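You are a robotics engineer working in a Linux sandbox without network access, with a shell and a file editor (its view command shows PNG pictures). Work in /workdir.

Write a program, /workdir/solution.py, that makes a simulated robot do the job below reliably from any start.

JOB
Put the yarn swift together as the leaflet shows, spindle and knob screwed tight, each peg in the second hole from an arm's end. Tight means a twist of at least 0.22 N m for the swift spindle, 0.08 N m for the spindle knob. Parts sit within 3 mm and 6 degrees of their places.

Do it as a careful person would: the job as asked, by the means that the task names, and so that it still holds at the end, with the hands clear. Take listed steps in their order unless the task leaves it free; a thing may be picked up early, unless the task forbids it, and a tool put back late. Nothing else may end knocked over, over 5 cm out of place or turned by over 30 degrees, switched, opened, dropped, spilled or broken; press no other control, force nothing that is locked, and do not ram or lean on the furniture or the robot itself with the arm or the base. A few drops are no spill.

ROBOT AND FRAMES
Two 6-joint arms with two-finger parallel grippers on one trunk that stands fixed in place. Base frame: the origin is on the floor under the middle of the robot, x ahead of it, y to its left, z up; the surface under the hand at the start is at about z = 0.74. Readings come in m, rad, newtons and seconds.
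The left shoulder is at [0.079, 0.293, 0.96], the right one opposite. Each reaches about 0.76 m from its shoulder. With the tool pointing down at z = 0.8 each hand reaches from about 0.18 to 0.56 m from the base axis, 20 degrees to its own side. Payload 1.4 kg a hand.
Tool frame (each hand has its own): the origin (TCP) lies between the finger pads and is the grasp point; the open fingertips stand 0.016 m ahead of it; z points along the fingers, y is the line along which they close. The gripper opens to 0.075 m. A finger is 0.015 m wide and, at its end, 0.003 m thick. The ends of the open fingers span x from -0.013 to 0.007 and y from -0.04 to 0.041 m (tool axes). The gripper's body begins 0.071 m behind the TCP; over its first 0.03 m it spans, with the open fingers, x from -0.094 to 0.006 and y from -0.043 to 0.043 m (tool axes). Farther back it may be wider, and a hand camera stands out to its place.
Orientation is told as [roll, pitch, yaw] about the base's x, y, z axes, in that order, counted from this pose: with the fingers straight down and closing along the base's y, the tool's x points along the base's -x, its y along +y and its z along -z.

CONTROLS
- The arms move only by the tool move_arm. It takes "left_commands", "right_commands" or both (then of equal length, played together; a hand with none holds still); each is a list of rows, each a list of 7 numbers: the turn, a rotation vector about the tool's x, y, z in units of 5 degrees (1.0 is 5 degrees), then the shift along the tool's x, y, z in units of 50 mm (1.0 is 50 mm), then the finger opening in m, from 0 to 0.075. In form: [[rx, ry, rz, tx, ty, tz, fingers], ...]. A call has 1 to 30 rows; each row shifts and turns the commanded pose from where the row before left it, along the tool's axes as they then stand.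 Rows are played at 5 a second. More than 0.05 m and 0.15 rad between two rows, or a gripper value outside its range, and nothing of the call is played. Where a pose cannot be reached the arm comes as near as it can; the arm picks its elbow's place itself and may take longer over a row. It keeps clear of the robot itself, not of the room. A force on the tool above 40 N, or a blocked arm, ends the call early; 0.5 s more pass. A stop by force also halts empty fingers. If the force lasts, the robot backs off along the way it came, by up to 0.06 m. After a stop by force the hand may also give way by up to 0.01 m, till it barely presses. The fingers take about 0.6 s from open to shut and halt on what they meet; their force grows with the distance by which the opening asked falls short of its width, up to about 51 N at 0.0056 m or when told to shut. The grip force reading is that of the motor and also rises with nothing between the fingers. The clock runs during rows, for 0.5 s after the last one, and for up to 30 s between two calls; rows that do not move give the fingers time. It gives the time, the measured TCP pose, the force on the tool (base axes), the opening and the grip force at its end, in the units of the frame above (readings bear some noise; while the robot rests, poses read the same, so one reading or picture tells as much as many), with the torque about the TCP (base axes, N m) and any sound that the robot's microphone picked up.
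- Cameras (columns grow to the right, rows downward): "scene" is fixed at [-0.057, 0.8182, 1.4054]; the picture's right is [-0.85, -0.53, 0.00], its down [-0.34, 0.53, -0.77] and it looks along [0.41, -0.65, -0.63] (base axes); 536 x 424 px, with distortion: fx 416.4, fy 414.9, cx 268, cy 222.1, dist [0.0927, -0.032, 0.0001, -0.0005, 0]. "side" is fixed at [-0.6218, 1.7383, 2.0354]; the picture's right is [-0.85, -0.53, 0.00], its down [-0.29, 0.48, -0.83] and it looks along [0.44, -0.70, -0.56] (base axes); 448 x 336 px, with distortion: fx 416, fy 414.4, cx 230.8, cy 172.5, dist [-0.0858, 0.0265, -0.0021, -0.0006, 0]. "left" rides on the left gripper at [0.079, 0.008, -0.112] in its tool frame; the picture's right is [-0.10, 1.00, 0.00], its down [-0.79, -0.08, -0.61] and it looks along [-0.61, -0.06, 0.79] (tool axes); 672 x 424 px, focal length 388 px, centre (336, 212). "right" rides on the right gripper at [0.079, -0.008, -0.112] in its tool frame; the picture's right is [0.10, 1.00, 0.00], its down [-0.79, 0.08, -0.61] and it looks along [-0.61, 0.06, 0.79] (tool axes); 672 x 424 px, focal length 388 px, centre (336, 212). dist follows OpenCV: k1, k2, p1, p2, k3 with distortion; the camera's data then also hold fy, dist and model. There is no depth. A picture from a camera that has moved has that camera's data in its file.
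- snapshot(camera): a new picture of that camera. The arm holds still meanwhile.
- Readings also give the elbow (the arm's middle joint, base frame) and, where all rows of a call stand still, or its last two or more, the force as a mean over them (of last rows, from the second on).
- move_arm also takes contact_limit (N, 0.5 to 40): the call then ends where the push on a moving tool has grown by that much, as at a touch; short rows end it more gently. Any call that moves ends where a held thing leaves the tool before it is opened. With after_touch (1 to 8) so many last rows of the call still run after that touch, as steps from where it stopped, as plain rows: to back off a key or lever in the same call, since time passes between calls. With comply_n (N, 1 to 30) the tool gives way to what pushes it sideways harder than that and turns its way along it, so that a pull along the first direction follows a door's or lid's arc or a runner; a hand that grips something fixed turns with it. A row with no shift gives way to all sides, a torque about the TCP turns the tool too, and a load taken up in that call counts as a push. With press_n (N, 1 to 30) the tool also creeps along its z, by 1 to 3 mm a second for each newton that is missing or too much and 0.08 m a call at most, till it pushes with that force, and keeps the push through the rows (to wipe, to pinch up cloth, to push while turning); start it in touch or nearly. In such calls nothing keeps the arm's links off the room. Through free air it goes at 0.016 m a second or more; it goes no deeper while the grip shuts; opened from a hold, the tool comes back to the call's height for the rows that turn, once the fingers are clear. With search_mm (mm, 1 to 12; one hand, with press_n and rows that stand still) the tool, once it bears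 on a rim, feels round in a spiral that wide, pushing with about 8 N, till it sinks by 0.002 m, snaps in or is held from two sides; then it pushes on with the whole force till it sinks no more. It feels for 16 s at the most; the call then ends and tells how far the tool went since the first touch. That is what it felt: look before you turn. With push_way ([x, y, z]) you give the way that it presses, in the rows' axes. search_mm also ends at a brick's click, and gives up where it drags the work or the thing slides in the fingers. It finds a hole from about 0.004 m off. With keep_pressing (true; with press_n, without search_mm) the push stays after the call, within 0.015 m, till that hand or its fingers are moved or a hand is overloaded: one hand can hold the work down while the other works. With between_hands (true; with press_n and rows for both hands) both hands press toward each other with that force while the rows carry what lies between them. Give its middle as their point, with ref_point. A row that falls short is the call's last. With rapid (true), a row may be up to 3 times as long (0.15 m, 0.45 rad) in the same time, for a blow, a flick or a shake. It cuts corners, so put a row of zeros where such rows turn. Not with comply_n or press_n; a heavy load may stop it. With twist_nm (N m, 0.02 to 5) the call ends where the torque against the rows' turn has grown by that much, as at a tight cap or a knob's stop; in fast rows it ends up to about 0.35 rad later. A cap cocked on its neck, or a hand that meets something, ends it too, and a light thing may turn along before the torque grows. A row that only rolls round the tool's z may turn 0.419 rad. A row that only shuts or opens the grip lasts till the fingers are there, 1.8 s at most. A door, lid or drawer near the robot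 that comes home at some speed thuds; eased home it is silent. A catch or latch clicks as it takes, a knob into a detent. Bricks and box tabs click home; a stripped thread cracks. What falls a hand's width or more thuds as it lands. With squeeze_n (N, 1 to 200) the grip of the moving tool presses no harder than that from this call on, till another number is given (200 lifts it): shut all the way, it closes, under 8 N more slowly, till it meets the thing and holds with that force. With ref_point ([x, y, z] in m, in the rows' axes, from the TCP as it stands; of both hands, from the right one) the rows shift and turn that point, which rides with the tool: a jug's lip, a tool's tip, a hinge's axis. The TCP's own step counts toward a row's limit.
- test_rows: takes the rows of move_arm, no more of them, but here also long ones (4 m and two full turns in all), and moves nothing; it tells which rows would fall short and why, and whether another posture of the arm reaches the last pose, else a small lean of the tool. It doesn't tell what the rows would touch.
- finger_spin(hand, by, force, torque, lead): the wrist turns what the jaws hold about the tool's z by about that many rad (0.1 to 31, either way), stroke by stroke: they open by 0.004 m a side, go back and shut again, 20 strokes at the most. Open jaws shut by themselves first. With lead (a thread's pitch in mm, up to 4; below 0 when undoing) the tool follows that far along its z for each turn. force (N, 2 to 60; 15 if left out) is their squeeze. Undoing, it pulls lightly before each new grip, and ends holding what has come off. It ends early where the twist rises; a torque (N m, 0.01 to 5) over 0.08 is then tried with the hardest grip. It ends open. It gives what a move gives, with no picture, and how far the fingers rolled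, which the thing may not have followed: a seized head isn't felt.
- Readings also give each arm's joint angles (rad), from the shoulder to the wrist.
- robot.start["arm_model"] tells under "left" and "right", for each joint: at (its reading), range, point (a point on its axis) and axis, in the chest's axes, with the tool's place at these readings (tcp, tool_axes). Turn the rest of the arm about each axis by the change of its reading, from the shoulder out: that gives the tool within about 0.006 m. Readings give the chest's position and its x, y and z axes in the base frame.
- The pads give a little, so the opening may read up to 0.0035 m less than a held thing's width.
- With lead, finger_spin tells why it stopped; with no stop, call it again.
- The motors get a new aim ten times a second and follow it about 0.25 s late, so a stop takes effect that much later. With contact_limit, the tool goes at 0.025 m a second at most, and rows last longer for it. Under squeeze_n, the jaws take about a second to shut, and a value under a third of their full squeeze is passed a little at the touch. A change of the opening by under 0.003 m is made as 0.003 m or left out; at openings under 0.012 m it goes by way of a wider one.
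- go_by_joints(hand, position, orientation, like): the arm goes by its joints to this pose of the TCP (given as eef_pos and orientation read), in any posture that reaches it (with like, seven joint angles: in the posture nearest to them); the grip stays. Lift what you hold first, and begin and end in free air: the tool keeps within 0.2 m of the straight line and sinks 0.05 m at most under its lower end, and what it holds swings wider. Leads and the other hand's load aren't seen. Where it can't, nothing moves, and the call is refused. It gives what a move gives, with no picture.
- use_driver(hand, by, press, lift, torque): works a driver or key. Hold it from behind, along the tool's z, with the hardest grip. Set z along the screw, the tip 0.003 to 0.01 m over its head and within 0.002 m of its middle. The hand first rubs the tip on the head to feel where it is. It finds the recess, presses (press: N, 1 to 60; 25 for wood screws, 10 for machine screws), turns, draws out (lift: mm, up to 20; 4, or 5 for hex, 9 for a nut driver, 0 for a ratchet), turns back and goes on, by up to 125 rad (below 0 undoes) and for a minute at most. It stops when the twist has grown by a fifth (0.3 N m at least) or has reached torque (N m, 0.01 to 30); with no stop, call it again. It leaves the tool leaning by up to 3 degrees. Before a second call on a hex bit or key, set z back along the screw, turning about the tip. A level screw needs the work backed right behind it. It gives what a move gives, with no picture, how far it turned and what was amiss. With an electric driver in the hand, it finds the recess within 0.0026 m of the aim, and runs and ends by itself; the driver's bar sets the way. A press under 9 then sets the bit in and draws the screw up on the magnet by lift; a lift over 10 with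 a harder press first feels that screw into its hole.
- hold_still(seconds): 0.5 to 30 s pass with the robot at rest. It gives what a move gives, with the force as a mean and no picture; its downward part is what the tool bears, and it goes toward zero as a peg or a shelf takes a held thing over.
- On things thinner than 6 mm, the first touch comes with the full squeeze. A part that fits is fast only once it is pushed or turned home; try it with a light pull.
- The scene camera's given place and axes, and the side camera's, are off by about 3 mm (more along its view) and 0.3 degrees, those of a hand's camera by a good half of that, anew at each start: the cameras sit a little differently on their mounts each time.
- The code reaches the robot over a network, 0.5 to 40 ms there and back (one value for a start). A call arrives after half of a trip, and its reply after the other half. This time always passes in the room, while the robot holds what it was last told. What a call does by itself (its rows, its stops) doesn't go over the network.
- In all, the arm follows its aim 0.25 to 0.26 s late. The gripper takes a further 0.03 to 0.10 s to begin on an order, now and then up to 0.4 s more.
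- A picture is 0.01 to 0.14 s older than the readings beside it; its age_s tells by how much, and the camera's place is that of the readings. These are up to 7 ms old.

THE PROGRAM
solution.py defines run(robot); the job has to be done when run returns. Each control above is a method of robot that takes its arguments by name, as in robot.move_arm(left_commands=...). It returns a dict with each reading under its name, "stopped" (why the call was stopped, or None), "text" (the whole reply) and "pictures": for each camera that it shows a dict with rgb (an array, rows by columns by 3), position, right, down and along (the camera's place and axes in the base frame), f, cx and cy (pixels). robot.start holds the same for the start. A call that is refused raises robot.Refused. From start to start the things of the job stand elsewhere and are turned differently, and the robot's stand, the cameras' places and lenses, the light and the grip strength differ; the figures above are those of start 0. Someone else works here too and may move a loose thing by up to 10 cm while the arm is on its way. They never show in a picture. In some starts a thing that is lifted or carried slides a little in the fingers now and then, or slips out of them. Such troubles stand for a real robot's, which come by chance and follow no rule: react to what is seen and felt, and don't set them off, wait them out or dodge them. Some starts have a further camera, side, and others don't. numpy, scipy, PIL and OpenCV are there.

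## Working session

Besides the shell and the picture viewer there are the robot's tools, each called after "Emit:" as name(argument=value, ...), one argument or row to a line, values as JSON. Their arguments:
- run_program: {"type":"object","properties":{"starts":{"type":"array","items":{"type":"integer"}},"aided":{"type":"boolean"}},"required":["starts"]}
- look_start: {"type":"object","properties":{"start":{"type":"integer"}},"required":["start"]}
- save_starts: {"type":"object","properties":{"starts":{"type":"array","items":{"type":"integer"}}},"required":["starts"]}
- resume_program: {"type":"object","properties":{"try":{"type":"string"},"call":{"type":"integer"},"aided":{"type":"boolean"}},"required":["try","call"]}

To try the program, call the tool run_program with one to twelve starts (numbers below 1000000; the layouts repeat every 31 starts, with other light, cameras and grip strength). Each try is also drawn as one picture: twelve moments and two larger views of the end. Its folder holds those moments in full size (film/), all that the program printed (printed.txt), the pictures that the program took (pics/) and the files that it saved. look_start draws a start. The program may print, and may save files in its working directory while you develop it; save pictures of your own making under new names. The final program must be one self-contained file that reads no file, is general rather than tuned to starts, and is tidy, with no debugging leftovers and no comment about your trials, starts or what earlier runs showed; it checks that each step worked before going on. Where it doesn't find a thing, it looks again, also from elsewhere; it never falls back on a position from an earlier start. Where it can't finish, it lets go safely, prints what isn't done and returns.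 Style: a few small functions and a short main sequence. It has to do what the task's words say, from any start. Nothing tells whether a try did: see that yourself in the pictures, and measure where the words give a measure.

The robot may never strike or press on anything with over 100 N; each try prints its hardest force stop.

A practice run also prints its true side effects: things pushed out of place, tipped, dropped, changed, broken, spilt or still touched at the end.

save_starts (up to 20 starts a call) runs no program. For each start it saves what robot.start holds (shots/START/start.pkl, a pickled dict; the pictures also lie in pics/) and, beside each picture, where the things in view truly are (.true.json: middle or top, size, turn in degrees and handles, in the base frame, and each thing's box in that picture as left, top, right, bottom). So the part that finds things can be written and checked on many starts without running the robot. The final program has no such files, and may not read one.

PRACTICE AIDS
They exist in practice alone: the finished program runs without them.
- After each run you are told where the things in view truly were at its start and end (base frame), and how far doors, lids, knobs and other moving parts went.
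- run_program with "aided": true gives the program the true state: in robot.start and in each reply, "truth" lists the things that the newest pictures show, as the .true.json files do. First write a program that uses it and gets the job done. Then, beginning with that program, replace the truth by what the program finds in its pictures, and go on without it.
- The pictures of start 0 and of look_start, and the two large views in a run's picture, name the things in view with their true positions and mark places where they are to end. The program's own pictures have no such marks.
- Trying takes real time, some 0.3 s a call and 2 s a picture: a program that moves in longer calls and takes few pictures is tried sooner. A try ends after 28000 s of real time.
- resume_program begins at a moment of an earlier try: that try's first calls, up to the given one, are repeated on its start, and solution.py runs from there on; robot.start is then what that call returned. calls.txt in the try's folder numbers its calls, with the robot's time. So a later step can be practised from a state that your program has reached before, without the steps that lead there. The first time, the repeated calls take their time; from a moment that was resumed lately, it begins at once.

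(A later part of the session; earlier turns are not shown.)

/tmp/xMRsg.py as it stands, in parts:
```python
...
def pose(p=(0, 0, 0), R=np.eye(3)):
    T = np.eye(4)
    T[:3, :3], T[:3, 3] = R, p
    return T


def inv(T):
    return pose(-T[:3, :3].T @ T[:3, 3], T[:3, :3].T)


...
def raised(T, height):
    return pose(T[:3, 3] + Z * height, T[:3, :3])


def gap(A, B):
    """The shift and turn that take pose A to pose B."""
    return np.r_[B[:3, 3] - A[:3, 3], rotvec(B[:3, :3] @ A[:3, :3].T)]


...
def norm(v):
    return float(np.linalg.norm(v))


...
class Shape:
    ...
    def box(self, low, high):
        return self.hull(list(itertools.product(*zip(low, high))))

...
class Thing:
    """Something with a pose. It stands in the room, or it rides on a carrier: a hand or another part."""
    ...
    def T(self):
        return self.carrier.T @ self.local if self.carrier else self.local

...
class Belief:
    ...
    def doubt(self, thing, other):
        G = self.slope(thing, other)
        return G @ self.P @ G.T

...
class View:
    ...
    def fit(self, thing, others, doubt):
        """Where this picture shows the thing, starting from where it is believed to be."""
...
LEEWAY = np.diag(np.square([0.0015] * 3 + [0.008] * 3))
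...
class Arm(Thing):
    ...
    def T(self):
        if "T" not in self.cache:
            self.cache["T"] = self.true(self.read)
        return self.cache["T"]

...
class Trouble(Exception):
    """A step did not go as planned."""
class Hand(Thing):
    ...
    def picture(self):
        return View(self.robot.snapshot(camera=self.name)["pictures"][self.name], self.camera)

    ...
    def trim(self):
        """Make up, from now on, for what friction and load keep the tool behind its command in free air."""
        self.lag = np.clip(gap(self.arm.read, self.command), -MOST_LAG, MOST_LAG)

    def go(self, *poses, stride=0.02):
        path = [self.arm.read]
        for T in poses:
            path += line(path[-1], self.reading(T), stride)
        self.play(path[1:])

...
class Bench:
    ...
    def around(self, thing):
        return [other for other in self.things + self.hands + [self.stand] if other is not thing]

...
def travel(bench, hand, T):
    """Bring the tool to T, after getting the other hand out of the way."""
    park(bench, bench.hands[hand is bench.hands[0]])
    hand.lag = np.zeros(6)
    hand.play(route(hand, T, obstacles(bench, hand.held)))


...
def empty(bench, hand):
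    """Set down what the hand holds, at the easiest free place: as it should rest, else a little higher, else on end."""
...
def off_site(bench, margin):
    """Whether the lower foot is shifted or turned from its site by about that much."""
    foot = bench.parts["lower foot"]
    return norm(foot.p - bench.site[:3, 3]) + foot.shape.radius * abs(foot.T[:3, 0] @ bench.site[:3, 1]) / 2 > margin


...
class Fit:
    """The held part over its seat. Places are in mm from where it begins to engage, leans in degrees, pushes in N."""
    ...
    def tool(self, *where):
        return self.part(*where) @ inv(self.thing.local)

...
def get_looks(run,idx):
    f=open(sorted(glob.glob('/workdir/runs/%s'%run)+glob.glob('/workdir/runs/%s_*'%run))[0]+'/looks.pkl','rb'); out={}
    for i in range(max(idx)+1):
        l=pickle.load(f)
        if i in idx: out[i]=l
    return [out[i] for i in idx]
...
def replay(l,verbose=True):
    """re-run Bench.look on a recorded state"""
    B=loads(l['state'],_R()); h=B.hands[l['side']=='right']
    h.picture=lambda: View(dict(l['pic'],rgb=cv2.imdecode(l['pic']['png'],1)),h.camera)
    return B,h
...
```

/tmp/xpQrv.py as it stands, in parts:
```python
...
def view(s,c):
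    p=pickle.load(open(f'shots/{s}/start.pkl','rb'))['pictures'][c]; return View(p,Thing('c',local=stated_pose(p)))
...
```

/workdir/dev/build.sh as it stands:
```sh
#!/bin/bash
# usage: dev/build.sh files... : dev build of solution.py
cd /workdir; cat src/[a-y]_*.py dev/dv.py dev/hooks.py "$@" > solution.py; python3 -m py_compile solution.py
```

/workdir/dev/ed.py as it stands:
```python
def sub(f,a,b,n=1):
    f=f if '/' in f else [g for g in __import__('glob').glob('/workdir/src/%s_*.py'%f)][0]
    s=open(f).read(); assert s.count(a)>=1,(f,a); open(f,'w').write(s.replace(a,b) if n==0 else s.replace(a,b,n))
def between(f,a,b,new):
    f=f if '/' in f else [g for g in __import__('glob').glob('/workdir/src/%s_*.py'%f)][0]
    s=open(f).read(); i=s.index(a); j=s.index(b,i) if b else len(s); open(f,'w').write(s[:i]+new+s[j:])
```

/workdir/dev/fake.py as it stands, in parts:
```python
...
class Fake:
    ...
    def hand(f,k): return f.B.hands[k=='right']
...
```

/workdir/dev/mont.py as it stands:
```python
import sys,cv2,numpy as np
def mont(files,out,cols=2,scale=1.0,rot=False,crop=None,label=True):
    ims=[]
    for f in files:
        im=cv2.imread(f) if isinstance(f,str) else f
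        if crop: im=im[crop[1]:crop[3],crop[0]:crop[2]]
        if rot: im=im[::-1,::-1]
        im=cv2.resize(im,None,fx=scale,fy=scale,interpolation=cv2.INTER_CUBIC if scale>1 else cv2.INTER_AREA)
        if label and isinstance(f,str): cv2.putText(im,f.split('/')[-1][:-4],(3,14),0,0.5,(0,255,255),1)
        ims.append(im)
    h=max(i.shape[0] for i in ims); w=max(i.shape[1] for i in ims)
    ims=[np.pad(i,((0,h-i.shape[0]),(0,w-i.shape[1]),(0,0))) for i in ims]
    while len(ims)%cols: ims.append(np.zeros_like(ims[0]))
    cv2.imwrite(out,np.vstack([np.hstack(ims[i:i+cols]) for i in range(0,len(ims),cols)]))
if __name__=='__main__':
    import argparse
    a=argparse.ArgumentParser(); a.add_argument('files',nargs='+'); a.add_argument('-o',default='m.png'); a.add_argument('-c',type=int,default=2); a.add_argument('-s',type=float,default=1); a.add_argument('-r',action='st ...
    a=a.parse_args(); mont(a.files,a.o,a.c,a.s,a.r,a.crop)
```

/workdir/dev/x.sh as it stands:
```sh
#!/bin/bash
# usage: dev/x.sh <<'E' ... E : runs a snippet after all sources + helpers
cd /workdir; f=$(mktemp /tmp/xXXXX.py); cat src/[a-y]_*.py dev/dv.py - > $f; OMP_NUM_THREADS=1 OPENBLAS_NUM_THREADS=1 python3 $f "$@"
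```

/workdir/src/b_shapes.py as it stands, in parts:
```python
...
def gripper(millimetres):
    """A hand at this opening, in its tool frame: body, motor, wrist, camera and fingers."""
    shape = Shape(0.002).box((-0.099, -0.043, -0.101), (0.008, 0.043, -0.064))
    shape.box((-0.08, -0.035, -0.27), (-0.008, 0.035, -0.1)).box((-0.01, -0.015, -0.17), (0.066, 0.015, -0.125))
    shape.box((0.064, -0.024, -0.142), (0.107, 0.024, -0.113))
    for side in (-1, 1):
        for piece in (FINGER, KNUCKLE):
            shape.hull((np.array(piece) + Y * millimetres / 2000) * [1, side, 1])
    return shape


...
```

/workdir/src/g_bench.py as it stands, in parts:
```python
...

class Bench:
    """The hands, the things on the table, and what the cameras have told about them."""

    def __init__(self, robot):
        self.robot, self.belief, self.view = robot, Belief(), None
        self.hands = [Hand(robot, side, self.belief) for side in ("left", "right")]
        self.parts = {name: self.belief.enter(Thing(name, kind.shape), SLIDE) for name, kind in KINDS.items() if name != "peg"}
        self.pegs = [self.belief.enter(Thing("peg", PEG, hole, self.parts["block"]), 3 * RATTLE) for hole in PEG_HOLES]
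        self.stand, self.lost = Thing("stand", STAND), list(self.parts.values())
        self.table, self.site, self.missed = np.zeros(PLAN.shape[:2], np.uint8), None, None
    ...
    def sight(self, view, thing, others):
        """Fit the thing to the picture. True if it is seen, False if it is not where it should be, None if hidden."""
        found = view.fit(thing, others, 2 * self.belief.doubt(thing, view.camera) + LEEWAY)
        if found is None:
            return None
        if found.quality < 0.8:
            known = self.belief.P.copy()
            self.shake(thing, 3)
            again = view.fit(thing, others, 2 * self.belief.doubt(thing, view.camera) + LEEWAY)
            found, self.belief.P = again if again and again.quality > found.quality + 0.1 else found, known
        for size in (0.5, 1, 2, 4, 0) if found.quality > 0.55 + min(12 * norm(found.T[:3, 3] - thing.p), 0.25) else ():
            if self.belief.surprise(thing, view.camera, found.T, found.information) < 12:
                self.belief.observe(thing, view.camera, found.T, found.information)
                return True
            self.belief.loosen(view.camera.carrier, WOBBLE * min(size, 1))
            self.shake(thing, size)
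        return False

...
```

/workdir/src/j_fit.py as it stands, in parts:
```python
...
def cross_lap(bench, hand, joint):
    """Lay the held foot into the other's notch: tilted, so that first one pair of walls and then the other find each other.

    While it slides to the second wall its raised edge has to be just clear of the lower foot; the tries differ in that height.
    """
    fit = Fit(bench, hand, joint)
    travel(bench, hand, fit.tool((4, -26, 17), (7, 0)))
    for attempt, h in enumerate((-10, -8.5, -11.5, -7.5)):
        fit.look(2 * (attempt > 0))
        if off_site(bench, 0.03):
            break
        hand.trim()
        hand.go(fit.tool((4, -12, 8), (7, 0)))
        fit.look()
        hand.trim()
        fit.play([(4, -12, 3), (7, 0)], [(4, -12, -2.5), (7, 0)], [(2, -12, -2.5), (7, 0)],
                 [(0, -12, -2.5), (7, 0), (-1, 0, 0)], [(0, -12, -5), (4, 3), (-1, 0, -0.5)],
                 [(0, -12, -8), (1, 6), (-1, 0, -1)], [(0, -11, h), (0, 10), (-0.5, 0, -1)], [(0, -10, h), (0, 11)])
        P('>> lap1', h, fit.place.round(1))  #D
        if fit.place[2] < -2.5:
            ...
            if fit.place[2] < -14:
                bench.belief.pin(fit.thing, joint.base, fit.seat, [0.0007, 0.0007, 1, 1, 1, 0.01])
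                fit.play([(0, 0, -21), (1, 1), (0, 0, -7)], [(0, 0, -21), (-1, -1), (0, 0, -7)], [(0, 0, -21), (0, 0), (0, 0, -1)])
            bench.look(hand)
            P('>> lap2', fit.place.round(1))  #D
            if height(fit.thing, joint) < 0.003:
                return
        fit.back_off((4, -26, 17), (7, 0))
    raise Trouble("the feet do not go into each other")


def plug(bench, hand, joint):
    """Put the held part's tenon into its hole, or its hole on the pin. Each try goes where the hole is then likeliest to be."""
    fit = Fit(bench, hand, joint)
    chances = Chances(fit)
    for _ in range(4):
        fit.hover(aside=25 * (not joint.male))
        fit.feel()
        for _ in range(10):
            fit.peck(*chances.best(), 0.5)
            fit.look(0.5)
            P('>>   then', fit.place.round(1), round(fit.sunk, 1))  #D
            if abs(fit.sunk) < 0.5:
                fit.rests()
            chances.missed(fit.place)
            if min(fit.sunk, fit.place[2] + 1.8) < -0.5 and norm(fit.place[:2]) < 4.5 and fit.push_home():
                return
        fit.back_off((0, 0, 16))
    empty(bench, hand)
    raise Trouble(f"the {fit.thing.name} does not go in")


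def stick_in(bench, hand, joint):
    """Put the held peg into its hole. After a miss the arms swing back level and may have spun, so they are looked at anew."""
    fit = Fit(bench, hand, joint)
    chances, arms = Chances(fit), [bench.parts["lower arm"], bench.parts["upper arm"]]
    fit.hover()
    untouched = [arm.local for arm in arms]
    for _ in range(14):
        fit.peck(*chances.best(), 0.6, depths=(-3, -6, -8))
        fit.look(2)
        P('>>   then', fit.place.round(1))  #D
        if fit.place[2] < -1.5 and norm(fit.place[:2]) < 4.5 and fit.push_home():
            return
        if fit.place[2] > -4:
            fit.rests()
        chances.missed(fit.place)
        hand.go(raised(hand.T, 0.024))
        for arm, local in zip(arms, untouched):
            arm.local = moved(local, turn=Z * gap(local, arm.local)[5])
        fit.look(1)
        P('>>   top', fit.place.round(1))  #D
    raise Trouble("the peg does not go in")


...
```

```bash
cd /workdir; dev/x.sh <<'E' 2>&1 | tail -40
P=print
for l in get_looks('041_start399',[120,122,123,150]):
    B,h=replay(l)
    t=h.held
    v=h.picture(); B.view=v
    s=t.local
    print('look', np.sqrt(np.diag(B.belief.doubt(t,v.camera))).round(4))
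    for dz in (0,-0.001,-0.002,-0.003):
        t.local=s@pose(Z*dz)
        f=v.fit(t,B.around(t),2*B.belief.doubt(t,v.camera)+LEEWAY)
        print('  ',dz,f and (round(f.quality,2),f.count,round(f.met,2),(inv(h.T@s)@f.T)[:3,3].round(4)))
E
```

```text
look [0.   0.   0.   0.01 0.01 0.01]
   0 (np.float64(0.62), 56, np.float64(0.89), array([-0., -0., -0.]))
   -0.001 (np.float64(0.73), 61, np.float64(0.9), array([-0., -0., -0.]))
   -0.002 (np.float64(0.73), 60, np.float64(0.9), array([ 0.,  0., -0.]))
   -0.003 (np.float64(0.75), 59, np.float64(0.91), array([ 0.,  0., -0.]))
look [0.   0.   0.   0.01 0.01 0.01]
   0 (np.float64(0.25), 55, np.float64(0.54), array([-0., -0.,  0.]))
   -0.001 (np.float64(0.26), 56, np.float64(0.55), array([-0., -0., -0.]))
   -0.002 (np.float64(0.57), 57, np.float64(0.85), array([-0., -0., -0.]))
   -0.003 (np.float64(0.3), 58, np.float64(0.59), array([-0., -0., -0.]))
look [0.   0.   0.   0.01 0.01 0.01]
   0 (np.float64(0.27), 43, np.float64(0.55), array([-0., -0.,  0.]))
   -0.001 (np.float64(0.26), 40, np.float64(0.55), array([-0., -0., -0.]))
   -0.002 (np.float64(0.07), 42, np.float64(0.36), array([-0., -0., -0.]))
   -0.003 (np.float64(0.14), 43, np.float64(0.43), array([ 0., -0., -0.]))
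look [0.   0.   0.   0.01 0.04 0.01]
   0 (np.float64(0.15), 56, np.float64(0.44), array([-0., -0.,  0.]))
   -0.001 (np.float64(0.15), 58, np.float64(0.44), array([-0., -0., -0.]))
   -0.002 (np.float64(0.18), 56, np.float64(0.47), array([-0., -0., -0.]))
   -0.003 (np.float64(0.16), 58, np.float64(0.45), array([-0.,  0., -0.]))
```

```bash
cd /workdir; cat > dev/fits.py <<'E'
import re,glob,sys,collections
rows=collections.defaultdict(list)
for f in sorted(sum([glob.glob('runs/%s_start*/log.txt'%r) for r in sys.argv[1:]],[])):
    cur=None
    for l in open(f):
        m=re.match(r'>> fit (.*) (left|right) (\S+) ',l)
        if m: cur=dict(f=f[5:-8].replace('_start',':'),name=m[1],pitch=float(m[3]),n=0)
        elif cur:
            if l.startswith('>> peck') or l.startswith('>> lap1'): cur['n']+=1
            elif ' left off' in l or l.startswith('TROUBLE'):
                rows[cur['name']].append((cur['pitch'],cur['n'],'' if ' left off' in l else 'F')); cur=None
for k,v in rows.items():
    if k!='peg': print(k,' '.join('%.2f:%d%s'%r for r in sorted(v)))
E
python3 dev/fits.py 034 035 041
```

```text
upper foot 0.28:1 0.28:4F 0.29:1 0.29:1 0.29:1 0.29:1 0.29:1 0.29:1 0.29:1 0.29:1 0.29:1 0.29:1 0.29:1 0.29:1 0.30:0F 0.30:0F 0.30:0F 0.30:1 0.30:1 0.30:1 0.30:1 0.30:1 0.30:1 0.30:1 0.30:1 0.30:1 0.30:1 0.30:1 0.30:1 0.30:1 0.30:1 0.30:2 0.30:2 0.30:2 0.30:4F 0.30:4F 0.31:4F 0.37:3F 0.44:0F 0.45:1 0.45:1 0.52:4F 0.59:1 0.60:1 0.60:4F
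spindle -0.98:4 -0.97:3 -0.96:2 -0.95:2 -0.87:2 -0.87:3 -0.87:4 -0.86:3 -0.85:3 -0.85:3 -0.77:4 -0.76:2 -0.76:2 -0.76:44F -0.75:3 -0.75:4 -0.68:2 -0.68:3 -0.67:2 -0.67:3 -0.67:3 -0.67:3 -0.66:3 -0.66:3 -0.66:4 -0.66:4 -0.65:2 0.15:0F 0.16:3 0.16:44F 0.18:4 0.31:2 0.31:7 0.45:2 0.87:5 0.87:10
ring -0.30:4 0.01:3 0.01:5 0.02:4 0.15:5 0.16:2 0.16:3 0.16:3 0.16:3 0.16:4 0.16:4 0.17:3 0.17:4 0.30:2 0.30:3 0.30:4 0.30:5 0.31:2 0.46:2 0.46:2 0.46:3 0.47:3 0.47:4 0.47:4 0.48:3 0.48:4 0.48:4 0.61:3 0.61:4 0.61:5 0.75:3 0.76:4 0.76:6
lower arm -0.01:2 -0.01:2 -0.01:6 0.00:2 -0.00:2 0.14:2 0.14:2 0.14:2 0.14:2 0.15:2 0.15:2 0.15:2 0.15:3 0.15:3 0.15:3F 0.15:4 0.16:4 0.29:2 0.29:2F 0.29:3 0.29:3 0.29:3 0.29:4 0.29:4 0.29:4 0.30:3 0.30:3 0.30:3 0.30:3 0.30:3 0.30:3 0.30:4 0.44:2F 0.44:2F 0.45:2F 0.45:3 0.74:4
upper arm 0.14:2 0.28:3 0.29:0F 0.29:3 0.29:3 0.29:4 0.29:4 0.29:44F 0.30:3 0.30:3 0.30:4 0.30:4 0.30:4 0.30:4 0.30:4 0.30:4 0.30:5 0.31:3 0.31:6 0.44:3 0.44:3 0.45:3 0.45:4 0.45:4 0.45:5 0.45:5 0.45:5 0.46:3 0.47:4 0.50:2 0.59:2 0.59:7 0.60:3 0.60:4
knob -0.32:3 -0.02:6 -0.01:2 -0.01:2 -0.01:2 -0.01:3 -0.01:3 -0.01:6 -0.01:13 -0.00:2 0.00:2 -0.00:4 -0.00:15 0.01:2 0.01:2 0.01:3 0.01:4 0.16:4 0.29:2 0.29:3 0.29:3 0.30:2 0.30:3 0.30:3 0.30:4 0.30:4 0.30:5 0.43:5 0.44:2 0.46:2 0.74:3 0.75:2
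```

```bash
cd /workdir; cat dev/x.sh | head -40; ls -la runs/041_start3*/looks.pkl | awk '{print $5}' | tr '\n' ' '; df -h /workdir | tail -1
```

```text
#!/bin/bash
# usage: dev/x.sh <<'E' ... E : runs a snippet after all sources + helpers
cd /workdir; f=$(mktemp /tmp/xXXXX.py); cat src/[a-y]_*.py dev/dv.py - > $f; OMP_NUM_THREADS=1 OPENBLAS_NUM_THREADS=1 python3 $f "$@"
138577979 200981635 105593102 103862143 94364016 124935590 103287963 83143862 90809872 108748096 104404921 132866845 /dev/vda        252G   15G   67G  19% /
```

```bash
cd /workdir; diff -rq src bak/src_041; cat > /tmp/slid.py <<'E'
P=lambda *a:None
import pickle,sys
for run in sys.argv[1:]:
    out=[];n=0
    for l in get_looks(run,list(range(0,100))):
        B,h=replay(l)
        v=None
        for name in ('lower arm','upper arm'):
            t=B.parts[name]
            if t.carrier is None and t not in B.lost:
                v=v or h.picture()
                d=2*B.belief.doubt(t,v.camera)+LEEWAY
                f=v.fit(t,B.around(t),d)
                if f:
                    n+=1
                    if f.quality<0.9:
                        s=[v.fit(Thing(t.name,t.shape,f.T@pose(X*k)),B.around(t),d) for k in (-.04,.04)]
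                        q=max([x.quality for x in s if x],default=0)
                        if q>f.quality+0.05: out.append((name[0],round(float(f.quality),2),round(float(q),2),f.count))
    print(run,n,out,flush=True)
E
(dev/x.sh 041_start376 041_start364 041_start378 041_start380 < /tmp/slid.py > /tmp/s1.txt 2>&1 &) ; dev/x.sh 041_start382 041_start386 041_start387 041_start389 < /tmp/slid.py 2>&1 | tail -8; sleep 20; tail -8 /tmp/s1.txt
```

```text
041_start382 61 [('u', 0.64, 0.91, 139), ('l', 0.66, 0.75, 184)]
041_start386 39 [('u', 0.55, 0.65, 143)]
041_start387 54 [('u', 0.41, 0.51, 309), ('u', 0.84, 0.92, 64), ('u', 0.75, 0.95, 58)]
041_start389 23 []
041_start376 34 [('u', 0.6, 1.0, 122), ('u', 0.46, 1.0, 121), ('l', 0.79, 0.96, 113), ('u', 0.76, 1.0, 12), ('u', 0.52, 1.0, 193), ('u', 0.62, 0.92, 267), ('u', 0.59, 1.0, 205), ('u', 0.58, 0.98, 181)]
041_start364 160 [('l', 0.57, 0.99, 86), ('u', 0.87, 0.94, 248)]
041_start378 66 []
041_start380 46 [('u', 0.75, 1.0, 100)]
```

```bash
cd /workdir; grep -n -A14 "def get_looks\|def replay" dev/dv.py | head -60; grep -n -A22 "^def NOTE\|^def true_pose\|^def versus" dev/dv.py dev/hooks.py | cut -c1-170 | head -70
```

```text
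54:def get_looks(run,idx):
55-    f=open(sorted(glob.glob('/workdir/runs/%s'%run)+glob.glob('/workdir/runs/%s_*'%run))[0]+'/looks.pkl','rb'); out={}
56-    for i in range(max(idx)+1):
57-        l=pickle.load(f)
58-        if i in idx: out[i]=l
59-    return [out[i] for i in idx]
60-def overlay(l,sc,label='',crop=None,raw=False):
61-    v,th=scene_of(l)
62-    if raw: v.rgb=cv2.imdecode(l['pic']['png'],1); th=[]
63-    im=draw(v,th,sc,float(os.environ.get('GAMMA',0.85)))[::-1,::-1]
64-    if crop: a,b,c,d=[int(int(x)*sc) for x in crop]; im=im[b:d,a:c]
65-    im=np.ascontiguousarray(im); cv2.putText(im,label,(3,16),0,0.55,(0,255,255),1); return im
66-class _R:
67-    _is_robot=True
68:def replay(l,verbose=True):
69-    """re-run Bench.look on a recorded state"""
70-    B=loads(l['state'],_R()); h=B.hands[l['side']=='right']
71-    h.picture=lambda: View(dict(l['pic'],rgb=cv2.imdecode(l['pic']['png'],1)),h.camera)
72-    return B,h
dev/hooks.py:54:def versus(B,*names):
dev/hooks.py-55-    for u in truth_things(B.robot.truth or []):
dev/hooks.py-56-        c=[t for t in B.things if t.name==u.name or 'arm' in t.name and 'arm' in u.name]
dev/hooks.py-57-        if c and (not names or u.name in names):
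dev/hooks.py-58-            t=min(c,key=lambda t:norm(t.p-u.p)); P('    truth',u.name,u.p.round(3).tolist(),'y%.0f est y%.0f'%(np.degrees(heading(u.T[:3,0])),np.degrees(h
dev/hooks.py:59:def NOTE(B,tag,t,T,mouth=0):
dev/hooks.py-60-    d=gap(T@pose(Z*mouth),t.T@pose(Z*mouth)); tr=[u for u in truth_things(B.robot.truth or []) if u.name==t.name or 'arm' in t.name and 'arm' in u.name]
dev/hooks.py-61-    u=min(tr,key=lambda u:norm(u.p-t.p)) if tr else None
dev/hooks.py-62-    P('>>',t.name,tag,'off',(d[:3]*1000).round(1),'tilt',np.degrees(swing(T[:3,2],t.T[:3,2]))[:2].round(1),'yaw %.1f'%wrap(np.degrees(d[5]),180) if t.shap
dev/hooks.py-63-START=int(os.getcwd().split('start')[-1]) if 'start' in os.getcwd() else 0
```

```bash
cd /workdir; grep -n -B2 -A12 "looks.pkl" dev/hooks.py | cut -c1-200 | head -40; cat > /tmp/slid.py <<'E'
P=lambda *a:None
import pickle,sys
for run in sys.argv[1:]:
    for i,l in enumerate(get_looks(run,list(range(0,100)))):
        B,h=replay(l)
        v=None
        for name in ('lower arm','upper arm'):
            t=B.parts[name]
            if t.carrier is None and t not in B.lost:
                v=v or h.picture()
                d=2*B.belief.doubt(t,v.camera)+LEEWAY
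                f=v.fit(t,B.around(t),d)
                if f and f.quality<0.9:
                    s=[v.fit(Thing(t.name,t.shape,f.T@pose(X*k)),B.around(t),d) for k in (-.04,.04)]
                    b=max([x for x in s if x],key=lambda x:x.quality,default=None)
                    if b and b.quality>f.quality+0.12: print(run,i,name,round(float(f.quality),2),f.count,round(float(b.quality),2),b.count,'shift',((inv(t.T)@f.T)[:3,3]*1000).round().tolist(),((inv(t.T)@b.T)[:3,3]*1000).round().tolist(),h.aligned,flush=True)
E
(dev/x.sh 041_start376 041_start364 < /tmp/slid.py > /tmp/s1.txt 2>&1 &) ; dev/x.sh 041_start382 041_start387 041_start380 < /tmp/slid.py 2>&1 | tail -8; sleep 10; tail -12 /tmp/s1.txt
```

```text
39-    pic=self.robot.last_pic; cam=getattr(hand,'camera',hand)
40-    LOOKS.append(dict(state=state,n=self.robot.n,pic=dict(pic,rgb=None,png=cv2.imencode('.png',np.asarray(pic['rgb'],np.uint8))[1]),cam=cam.T,things=[(t.name,t.T) for t in self.things],hands=[(h.T,
41:    with open('looks.pkl','ab') as f: pickle.dump(LOOKS[-1],f); LOOKS[-1]=None
42-    return r
43-Bench.look=look
44-_find=Bench.find
45-def find(self,view,thing):
46-    _find(self,view,thing)
47-    if thing not in self.lost: P('   found',thing.name,thing.p.round(3).tolist(),'lying' if lies(thing) else '')
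48-Bench.find=find
49-def checkpoint(B,name,**extra):
50-    P('== checkpoint',name,'call',B.robot.n,'t %.0f'%B.robot.t)
51-    open('cp_%s.pkl'%name,'wb').write(dumps((B,B.robot.n,extra)))
52-def restore(robot,path):
53-    r=Rob(robot); B,r.n,extra=loads(open(path,'rb').read(),r); return B
041_start382 21 upper arm 0.64 139 0.91 123 shift [0.0, -0.0, 1.0] [40.0, -1.0, 1.0] True
041_start387 27 upper arm 0.75 58 0.95 51 shift [-1.0, -0.0, 1.0] [-41.0, -0.0, 1.0] True
041_start380 29 upper arm 0.75 100 1.0 95 shift [-0.0, 0.0, 1.0] [-40.0, 0.0, 1.0] True
041_start376 2 upper arm 0.6 122 1.0 118 shift [-10.0, 2.0, 1.0] [30.0, 2.0, -0.0] True
041_start376 5 upper arm 0.46 121 1.0 110 shift [0.0, -4.0, -4.0] [40.0, -5.0, -4.0] True
041_start376 27 lower arm 0.79 113 0.96 114 shift [-0.0, -3.0, -0.0] [39.0, -3.0, -1.0] True
041_start376 64 upper arm 0.76 12 1.0 19 shift [0.0, -0.0, 0.0] [40.0, -0.0, 0.0] True
041_start376 75 upper arm 0.52 193 1.0 201 shift [1.0, -1.0, 2.0] [41.0, -1.0, 2.0] True
041_start376 76 upper arm 0.62 267 0.92 285 shift [-1.0, 2.0, -0.0] [39.0, 3.0, -0.0] True
041_start376 77 upper arm 0.59 205 1.0 217 shift [-1.0, 0.0, -0.0] [39.0, 0.0, -0.0] True
041_start376 78 upper arm 0.58 181 0.98 186 shift [0.0, -2.0, 0.0] [41.0, -2.0, 0.0] True
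041_start364 1 lower arm 0.57 86 0.99 105 shift [7.0, -28.0, -15.0] [16.0, -28.0, -16.0] False
```

```bash
cd /workdir; PYTHONPATH=dev python3 - <<'E'
from ed import *
sub('g','''            found, self.belief.P = again if again and again.quality > found.quality + 0.1 else found, known
''','''            found, self.belief.P = again if again and again.quality > found.quality + 0.1 else found, known
        if found.quality < 0.7 and thing.name.endswith("arm") and thing.carrier is None:
            found = one_hole_on(view, thing, others, found)
''')
sub('g','''class Bench:
''','''def one_hole_on(view, arm, others, found):
    """An arm's holes repeat, so it may be believed to lie one hole off. Move it by that if it then fits far better."""
    for slide in (pose(-0.04 * X), pose(0.04 * X)):
        better = view.fit(Thing(arm.name, arm.shape, found.T @ slide), others, 4 * LEEWAY)
        if better and better.quality > found.quality + 0.3:
            P('>> one hole on', arm.name, round(found.quality, 2), round(better.quality, 2))  #D
            arm.local = arm.local @ slide
            return better
    return found


class Bench:
''')
sub('j','hand.go(raised(hand.T, 0.024))','hand.go(raised(hand.T, 0.034))')
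sub('j','''    fit = Fit(bench, hand, joint)
    travel(bench, hand, fit.tool((4, -26, 17), (7, 0)))''','''    fit, hold = Fit(bench, hand, joint), hand.held.local
    travel(bench, hand, fit.tool((4, -26, 17), (7, 0)))''')
sub('j','''        if off_site(bench, 0.03):
            break
        hand.trim()''','''        if off_site(bench, 0.03) or norm(gap(hold, fit.thing.local)[3:]) > 0.12:
            break
        hand.trim()''')
sub('j','''    raise Trouble("the feet do not go into each other")''','''    empty(bench, hand)
    raise Trouble("the feet do not go into each other")''')
sub('b','box((-0.099, -0.043, -0.101)','box((-0.11, -0.043, -0.101)')
E
diff -r src bak/src_041 | grep -c '^[<>]'; sed -n 84,104p runs/041_start386/log.txt | cut -c1-170; cat dev/fakes.sh
```

```text
22
   #39 112.2s r 2r  [0.3064, 0.2457, 0.7907] F [-2.0, -2.8, 0.2] M [0.03, 0.0, -0.03] g 0.0522 0 
   #40 113.3s r 2r  [0.309, 0.2496, 0.7726] F [1.7, 3.0, -0.1] M [-0.09, 0.0, -0.06] g 0.0522 0 
 look 15 right Larm Ufoot Lfoot
   #42 114.2s r 1r  [0.3056, 0.2471, 0.763] F [-2.3, -4.0, 0.8] M [0.06, 0.0, 0.03] g 0.0522 0 
   #43 114.9s r 1r  [0.3067, 0.2486, 0.7655] F [-1.8, -3.2, 0.5] M [-0.02, -0.03, -0.04] g 0.0522 0 
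   #44 116.1s r 1r  [0.3063, 0.2489, 0.7659] F [-0.3, -0.7, 0.5] M [0.01, 0.03, -0.02] g 0.0314 60 
   #45 117.2s r 3r  [0.3028, 0.2419, 0.7831] F [0.1, -0.6, -1.6] M [0.04, -0.04, -0.03] g 0.0314 60 
 look 16 right Ufoot Larm(0,-0,-1|0.6) Lfoot
   #47 124.0s r 27r  [0.5024, -0.317, 0.7794] F [0.4, 0.3, 1.3] M [-0.01, 0.04, 0.0] g 0.0218 0 
TROUBLE lay_foot the lower arm has slipped
== checkpoint trouble_47 call 47 t 124
>> regain lower arm 0.96 (np.float64(0.96), 130, [-0.0, -0.001, -0.008, -0.002, 0.0, -0.003])
   #49 128.1s r 4r  [0.5049, -0.3168, 0.781] F [0.7, -0.9, -0.8] M [-0.03, 0.0, 0.0] g 0.0000 42 stopped in row 1 (right hand): the held thing left the tool; the commande
   #50 128.8s r go_by_joints {'position': [0.5049, -0.3168, 0.781], 'orientation': [-0.035, -0.579, 0.284], 'like': [-0.068, 0.595, 0.0, 1.965, 0.021, 1.414, -0.297]} [0.
   #51 131.2s r 5r  [0.5638, -0.3403, 0.785] F [-1.2, 0.0, 0.3] M [0.0, 0.01, 0.02] g 0.0000 42 
TROUBLE lay_foot the lower arm has slipped
== checkpoint trouble_51 call 51 t 131
   #52 132.6s r 4r  [0.5626, -0.34, 0.8206] F [-0.3, -0.5, -0.6] M [0.02, -0.02, -0.01] g 0.0000 42 
   #53 135.2s r 9r  [0.4674, -0.3419, 0.9071] F [0.7, 0.1, -1.6] M [-0.01, -0.01, 0.03] g 0.0751 0 
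 look 17 right spindle(-0,-1,-1|0.9) ring peg(2,0,0|0.3) block peg
      cand lower arm False 0.99 214 [0.497, -0.312, 0.748] [0. 0.]
#!/bin/bash
cd /workdir; dev/build.sh; printf '%s\n' "$@" | OMP_NUM_THREADS=1 OPENBLAS_NUM_THREADS=1 xargs -P2 -I{} sh -c 'python3 dev/fake.py {} > /tmp/fake{}.out 2>&1'
for s in "$@"; do tail -4 /tmp/fake$s.out; grep "${PAT:-PLAN\|TROUB\|site\|UNRE}" /tmp/fake_start$s/log.txt; done
```

```bash
cd /workdir; PAT='TROUB\|UNRE\|PLAN spindle\|fit spindle' timeout 560 dev/fakes.sh 0 3 5 8 11 14 17 20 23 26 29 30 2>&1 | cut -c1-150 | grep -v "^$" | head -70
```

```text
The yarn swift is together.
0 robot 562 s, cpu 18 s
PLAN spindle 2.8 left [4.71 0.15 0.   0.03 0.  ]
>> fit spindle left 0.15 [0.28 0.56 1.86 0.56 1.58 0.05]
The yarn swift is together.
3 robot 594 s, cpu 16 s
PLAN spindle 3.0 left [ 3.14  0.7  -0.01  0.03  0.  ]
>> fit spindle left -0.87 [ 0.62  1.12  1.31  1.11  2.37 -1.05]
The yarn swift is together.
5 robot 556 s, cpu 18 s
PLAN spindle 2.6 left [5.76 0.15 0.   0.03 0.  ]
>> fit spindle left 0.15 [ 0.31  0.66  1.7   0.63  1.57 -0.02]
The yarn swift is together.
8 robot 596 s, cpu 23 s
PLAN spindle 3.3 right [0.26 0.3  0.   0.03 0.  ]
>> fit spindle right 0.3 [0.86 1.07 0.94 0.83 1.61 0.12]
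The yarn swift is together.
11 robot 599 s, cpu 24 s
PLAN spindle inf None None
PLAN spindle 4.0 left [ 3.14  0.8  -0.01  0.03  0.  ]
>> fit spindle left -0.77 [ 0.92  0.79  1.9   0.58  2.33 -1.38]
The yarn swift is together.
14 robot 646 s, cpu 34 s
PLAN spindle 9.1 right [ 0.   -0.5   0.03  0.01  0.2 ]
PLAN spindle 3.5 left [ 3.14  0.9  -0.01  0.03  0.  ]
>> fit spindle left -0.67 [ 0.81  0.84  1.72  0.8   2.21 -1.21]
The yarn swift is together.
17 robot 535 s, cpu 15 s
PLAN spindle 2.9 left [5.76 0.3  0.   0.03 0.  ]
>> fit spindle left 0.3 [ 0.3   0.38  2.16  0.3   1.57 -0.02]
The yarn swift is together.
20 robot 597 s, cpu 20 s
PLAN spindle 5.8 right [3.14 0.9  0.03 0.01 0.  ]
>> fit spindle right -0.97 [ 1.21  1.25  0.91  0.82  2.53 -1.77]
The yarn swift is together.
23 robot 574 s, cpu 16 s
PLAN spindle 4.2 left [3.14 0.7  0.03 0.01 0.  ]
>> fit spindle left -0.87 [-0.36  0.77  1.82  0.94  0.77  1.05]
The yarn swift is together.
26 robot 540 s, cpu 17 s
PLAN spindle 5.4 left [ 3.14  0.8  -0.01  0.03 -0.2 ]
>> fit spindle left -0.77 [-0.36  0.84  1.8   0.64  0.81  1.35]
The yarn swift is together.
29 robot 666 s, cpu 31 s
PLAN spindle inf None None
PLAN spindle 2.9 left [ 3.14  0.7  -0.01  0.03  0.  ]
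>> fit spindle left -0.87 [-0.09  0.91  1.77  0.85  0.77  1.05]
The yarn swift is together.
30 robot 626 s, cpu 29 s
PLAN spindle inf None None
PLAN spindle 3.4 right [ 3.14  0.9  -0.01  0.03  0.  ]
>> fit spindle right -0.67 [0.72 1.23 0.93 0.84 0.91 1.81]
```

```bash
cd /workdir; PAT='TROUB\|UNRE' timeout 570 dev/fakes.sh 1 2 4 6 7 9 10 12 13 15 16 18 19 21 22 24 25 27 28 2>&1 | cut -c1-150 | grep -v "^$\|is together" | head -50; cp -r src bak/src_042; dev/build.sh
```

```text
1 robot 608 s, cpu 29 s
2 robot 598 s, cpu 20 s
4 robot 589 s, cpu 20 s
6 robot 619 s, cpu 30 s
7 robot 576 s, cpu 25 s
9 robot 580 s, cpu 23 s
10 robot 563 s, cpu 15 s
12 robot 630 s, cpu 36 s
13 robot 601 s, cpu 22 s
15 robot 558 s, cpu 17 s
16 robot 638 s, cpu 28 s
18 robot 583 s, cpu 14 s
19 robot 617 s, cpu 27 s
21 robot 567 s, cpu 13 s
22 robot 550 s, cpu 12 s
24 robot 603 s, cpu 20 s
25 robot 670 s, cpu 28 s
27 robot 589 s, cpu 18 s
28 robot 578 s, cpu 19 s
```

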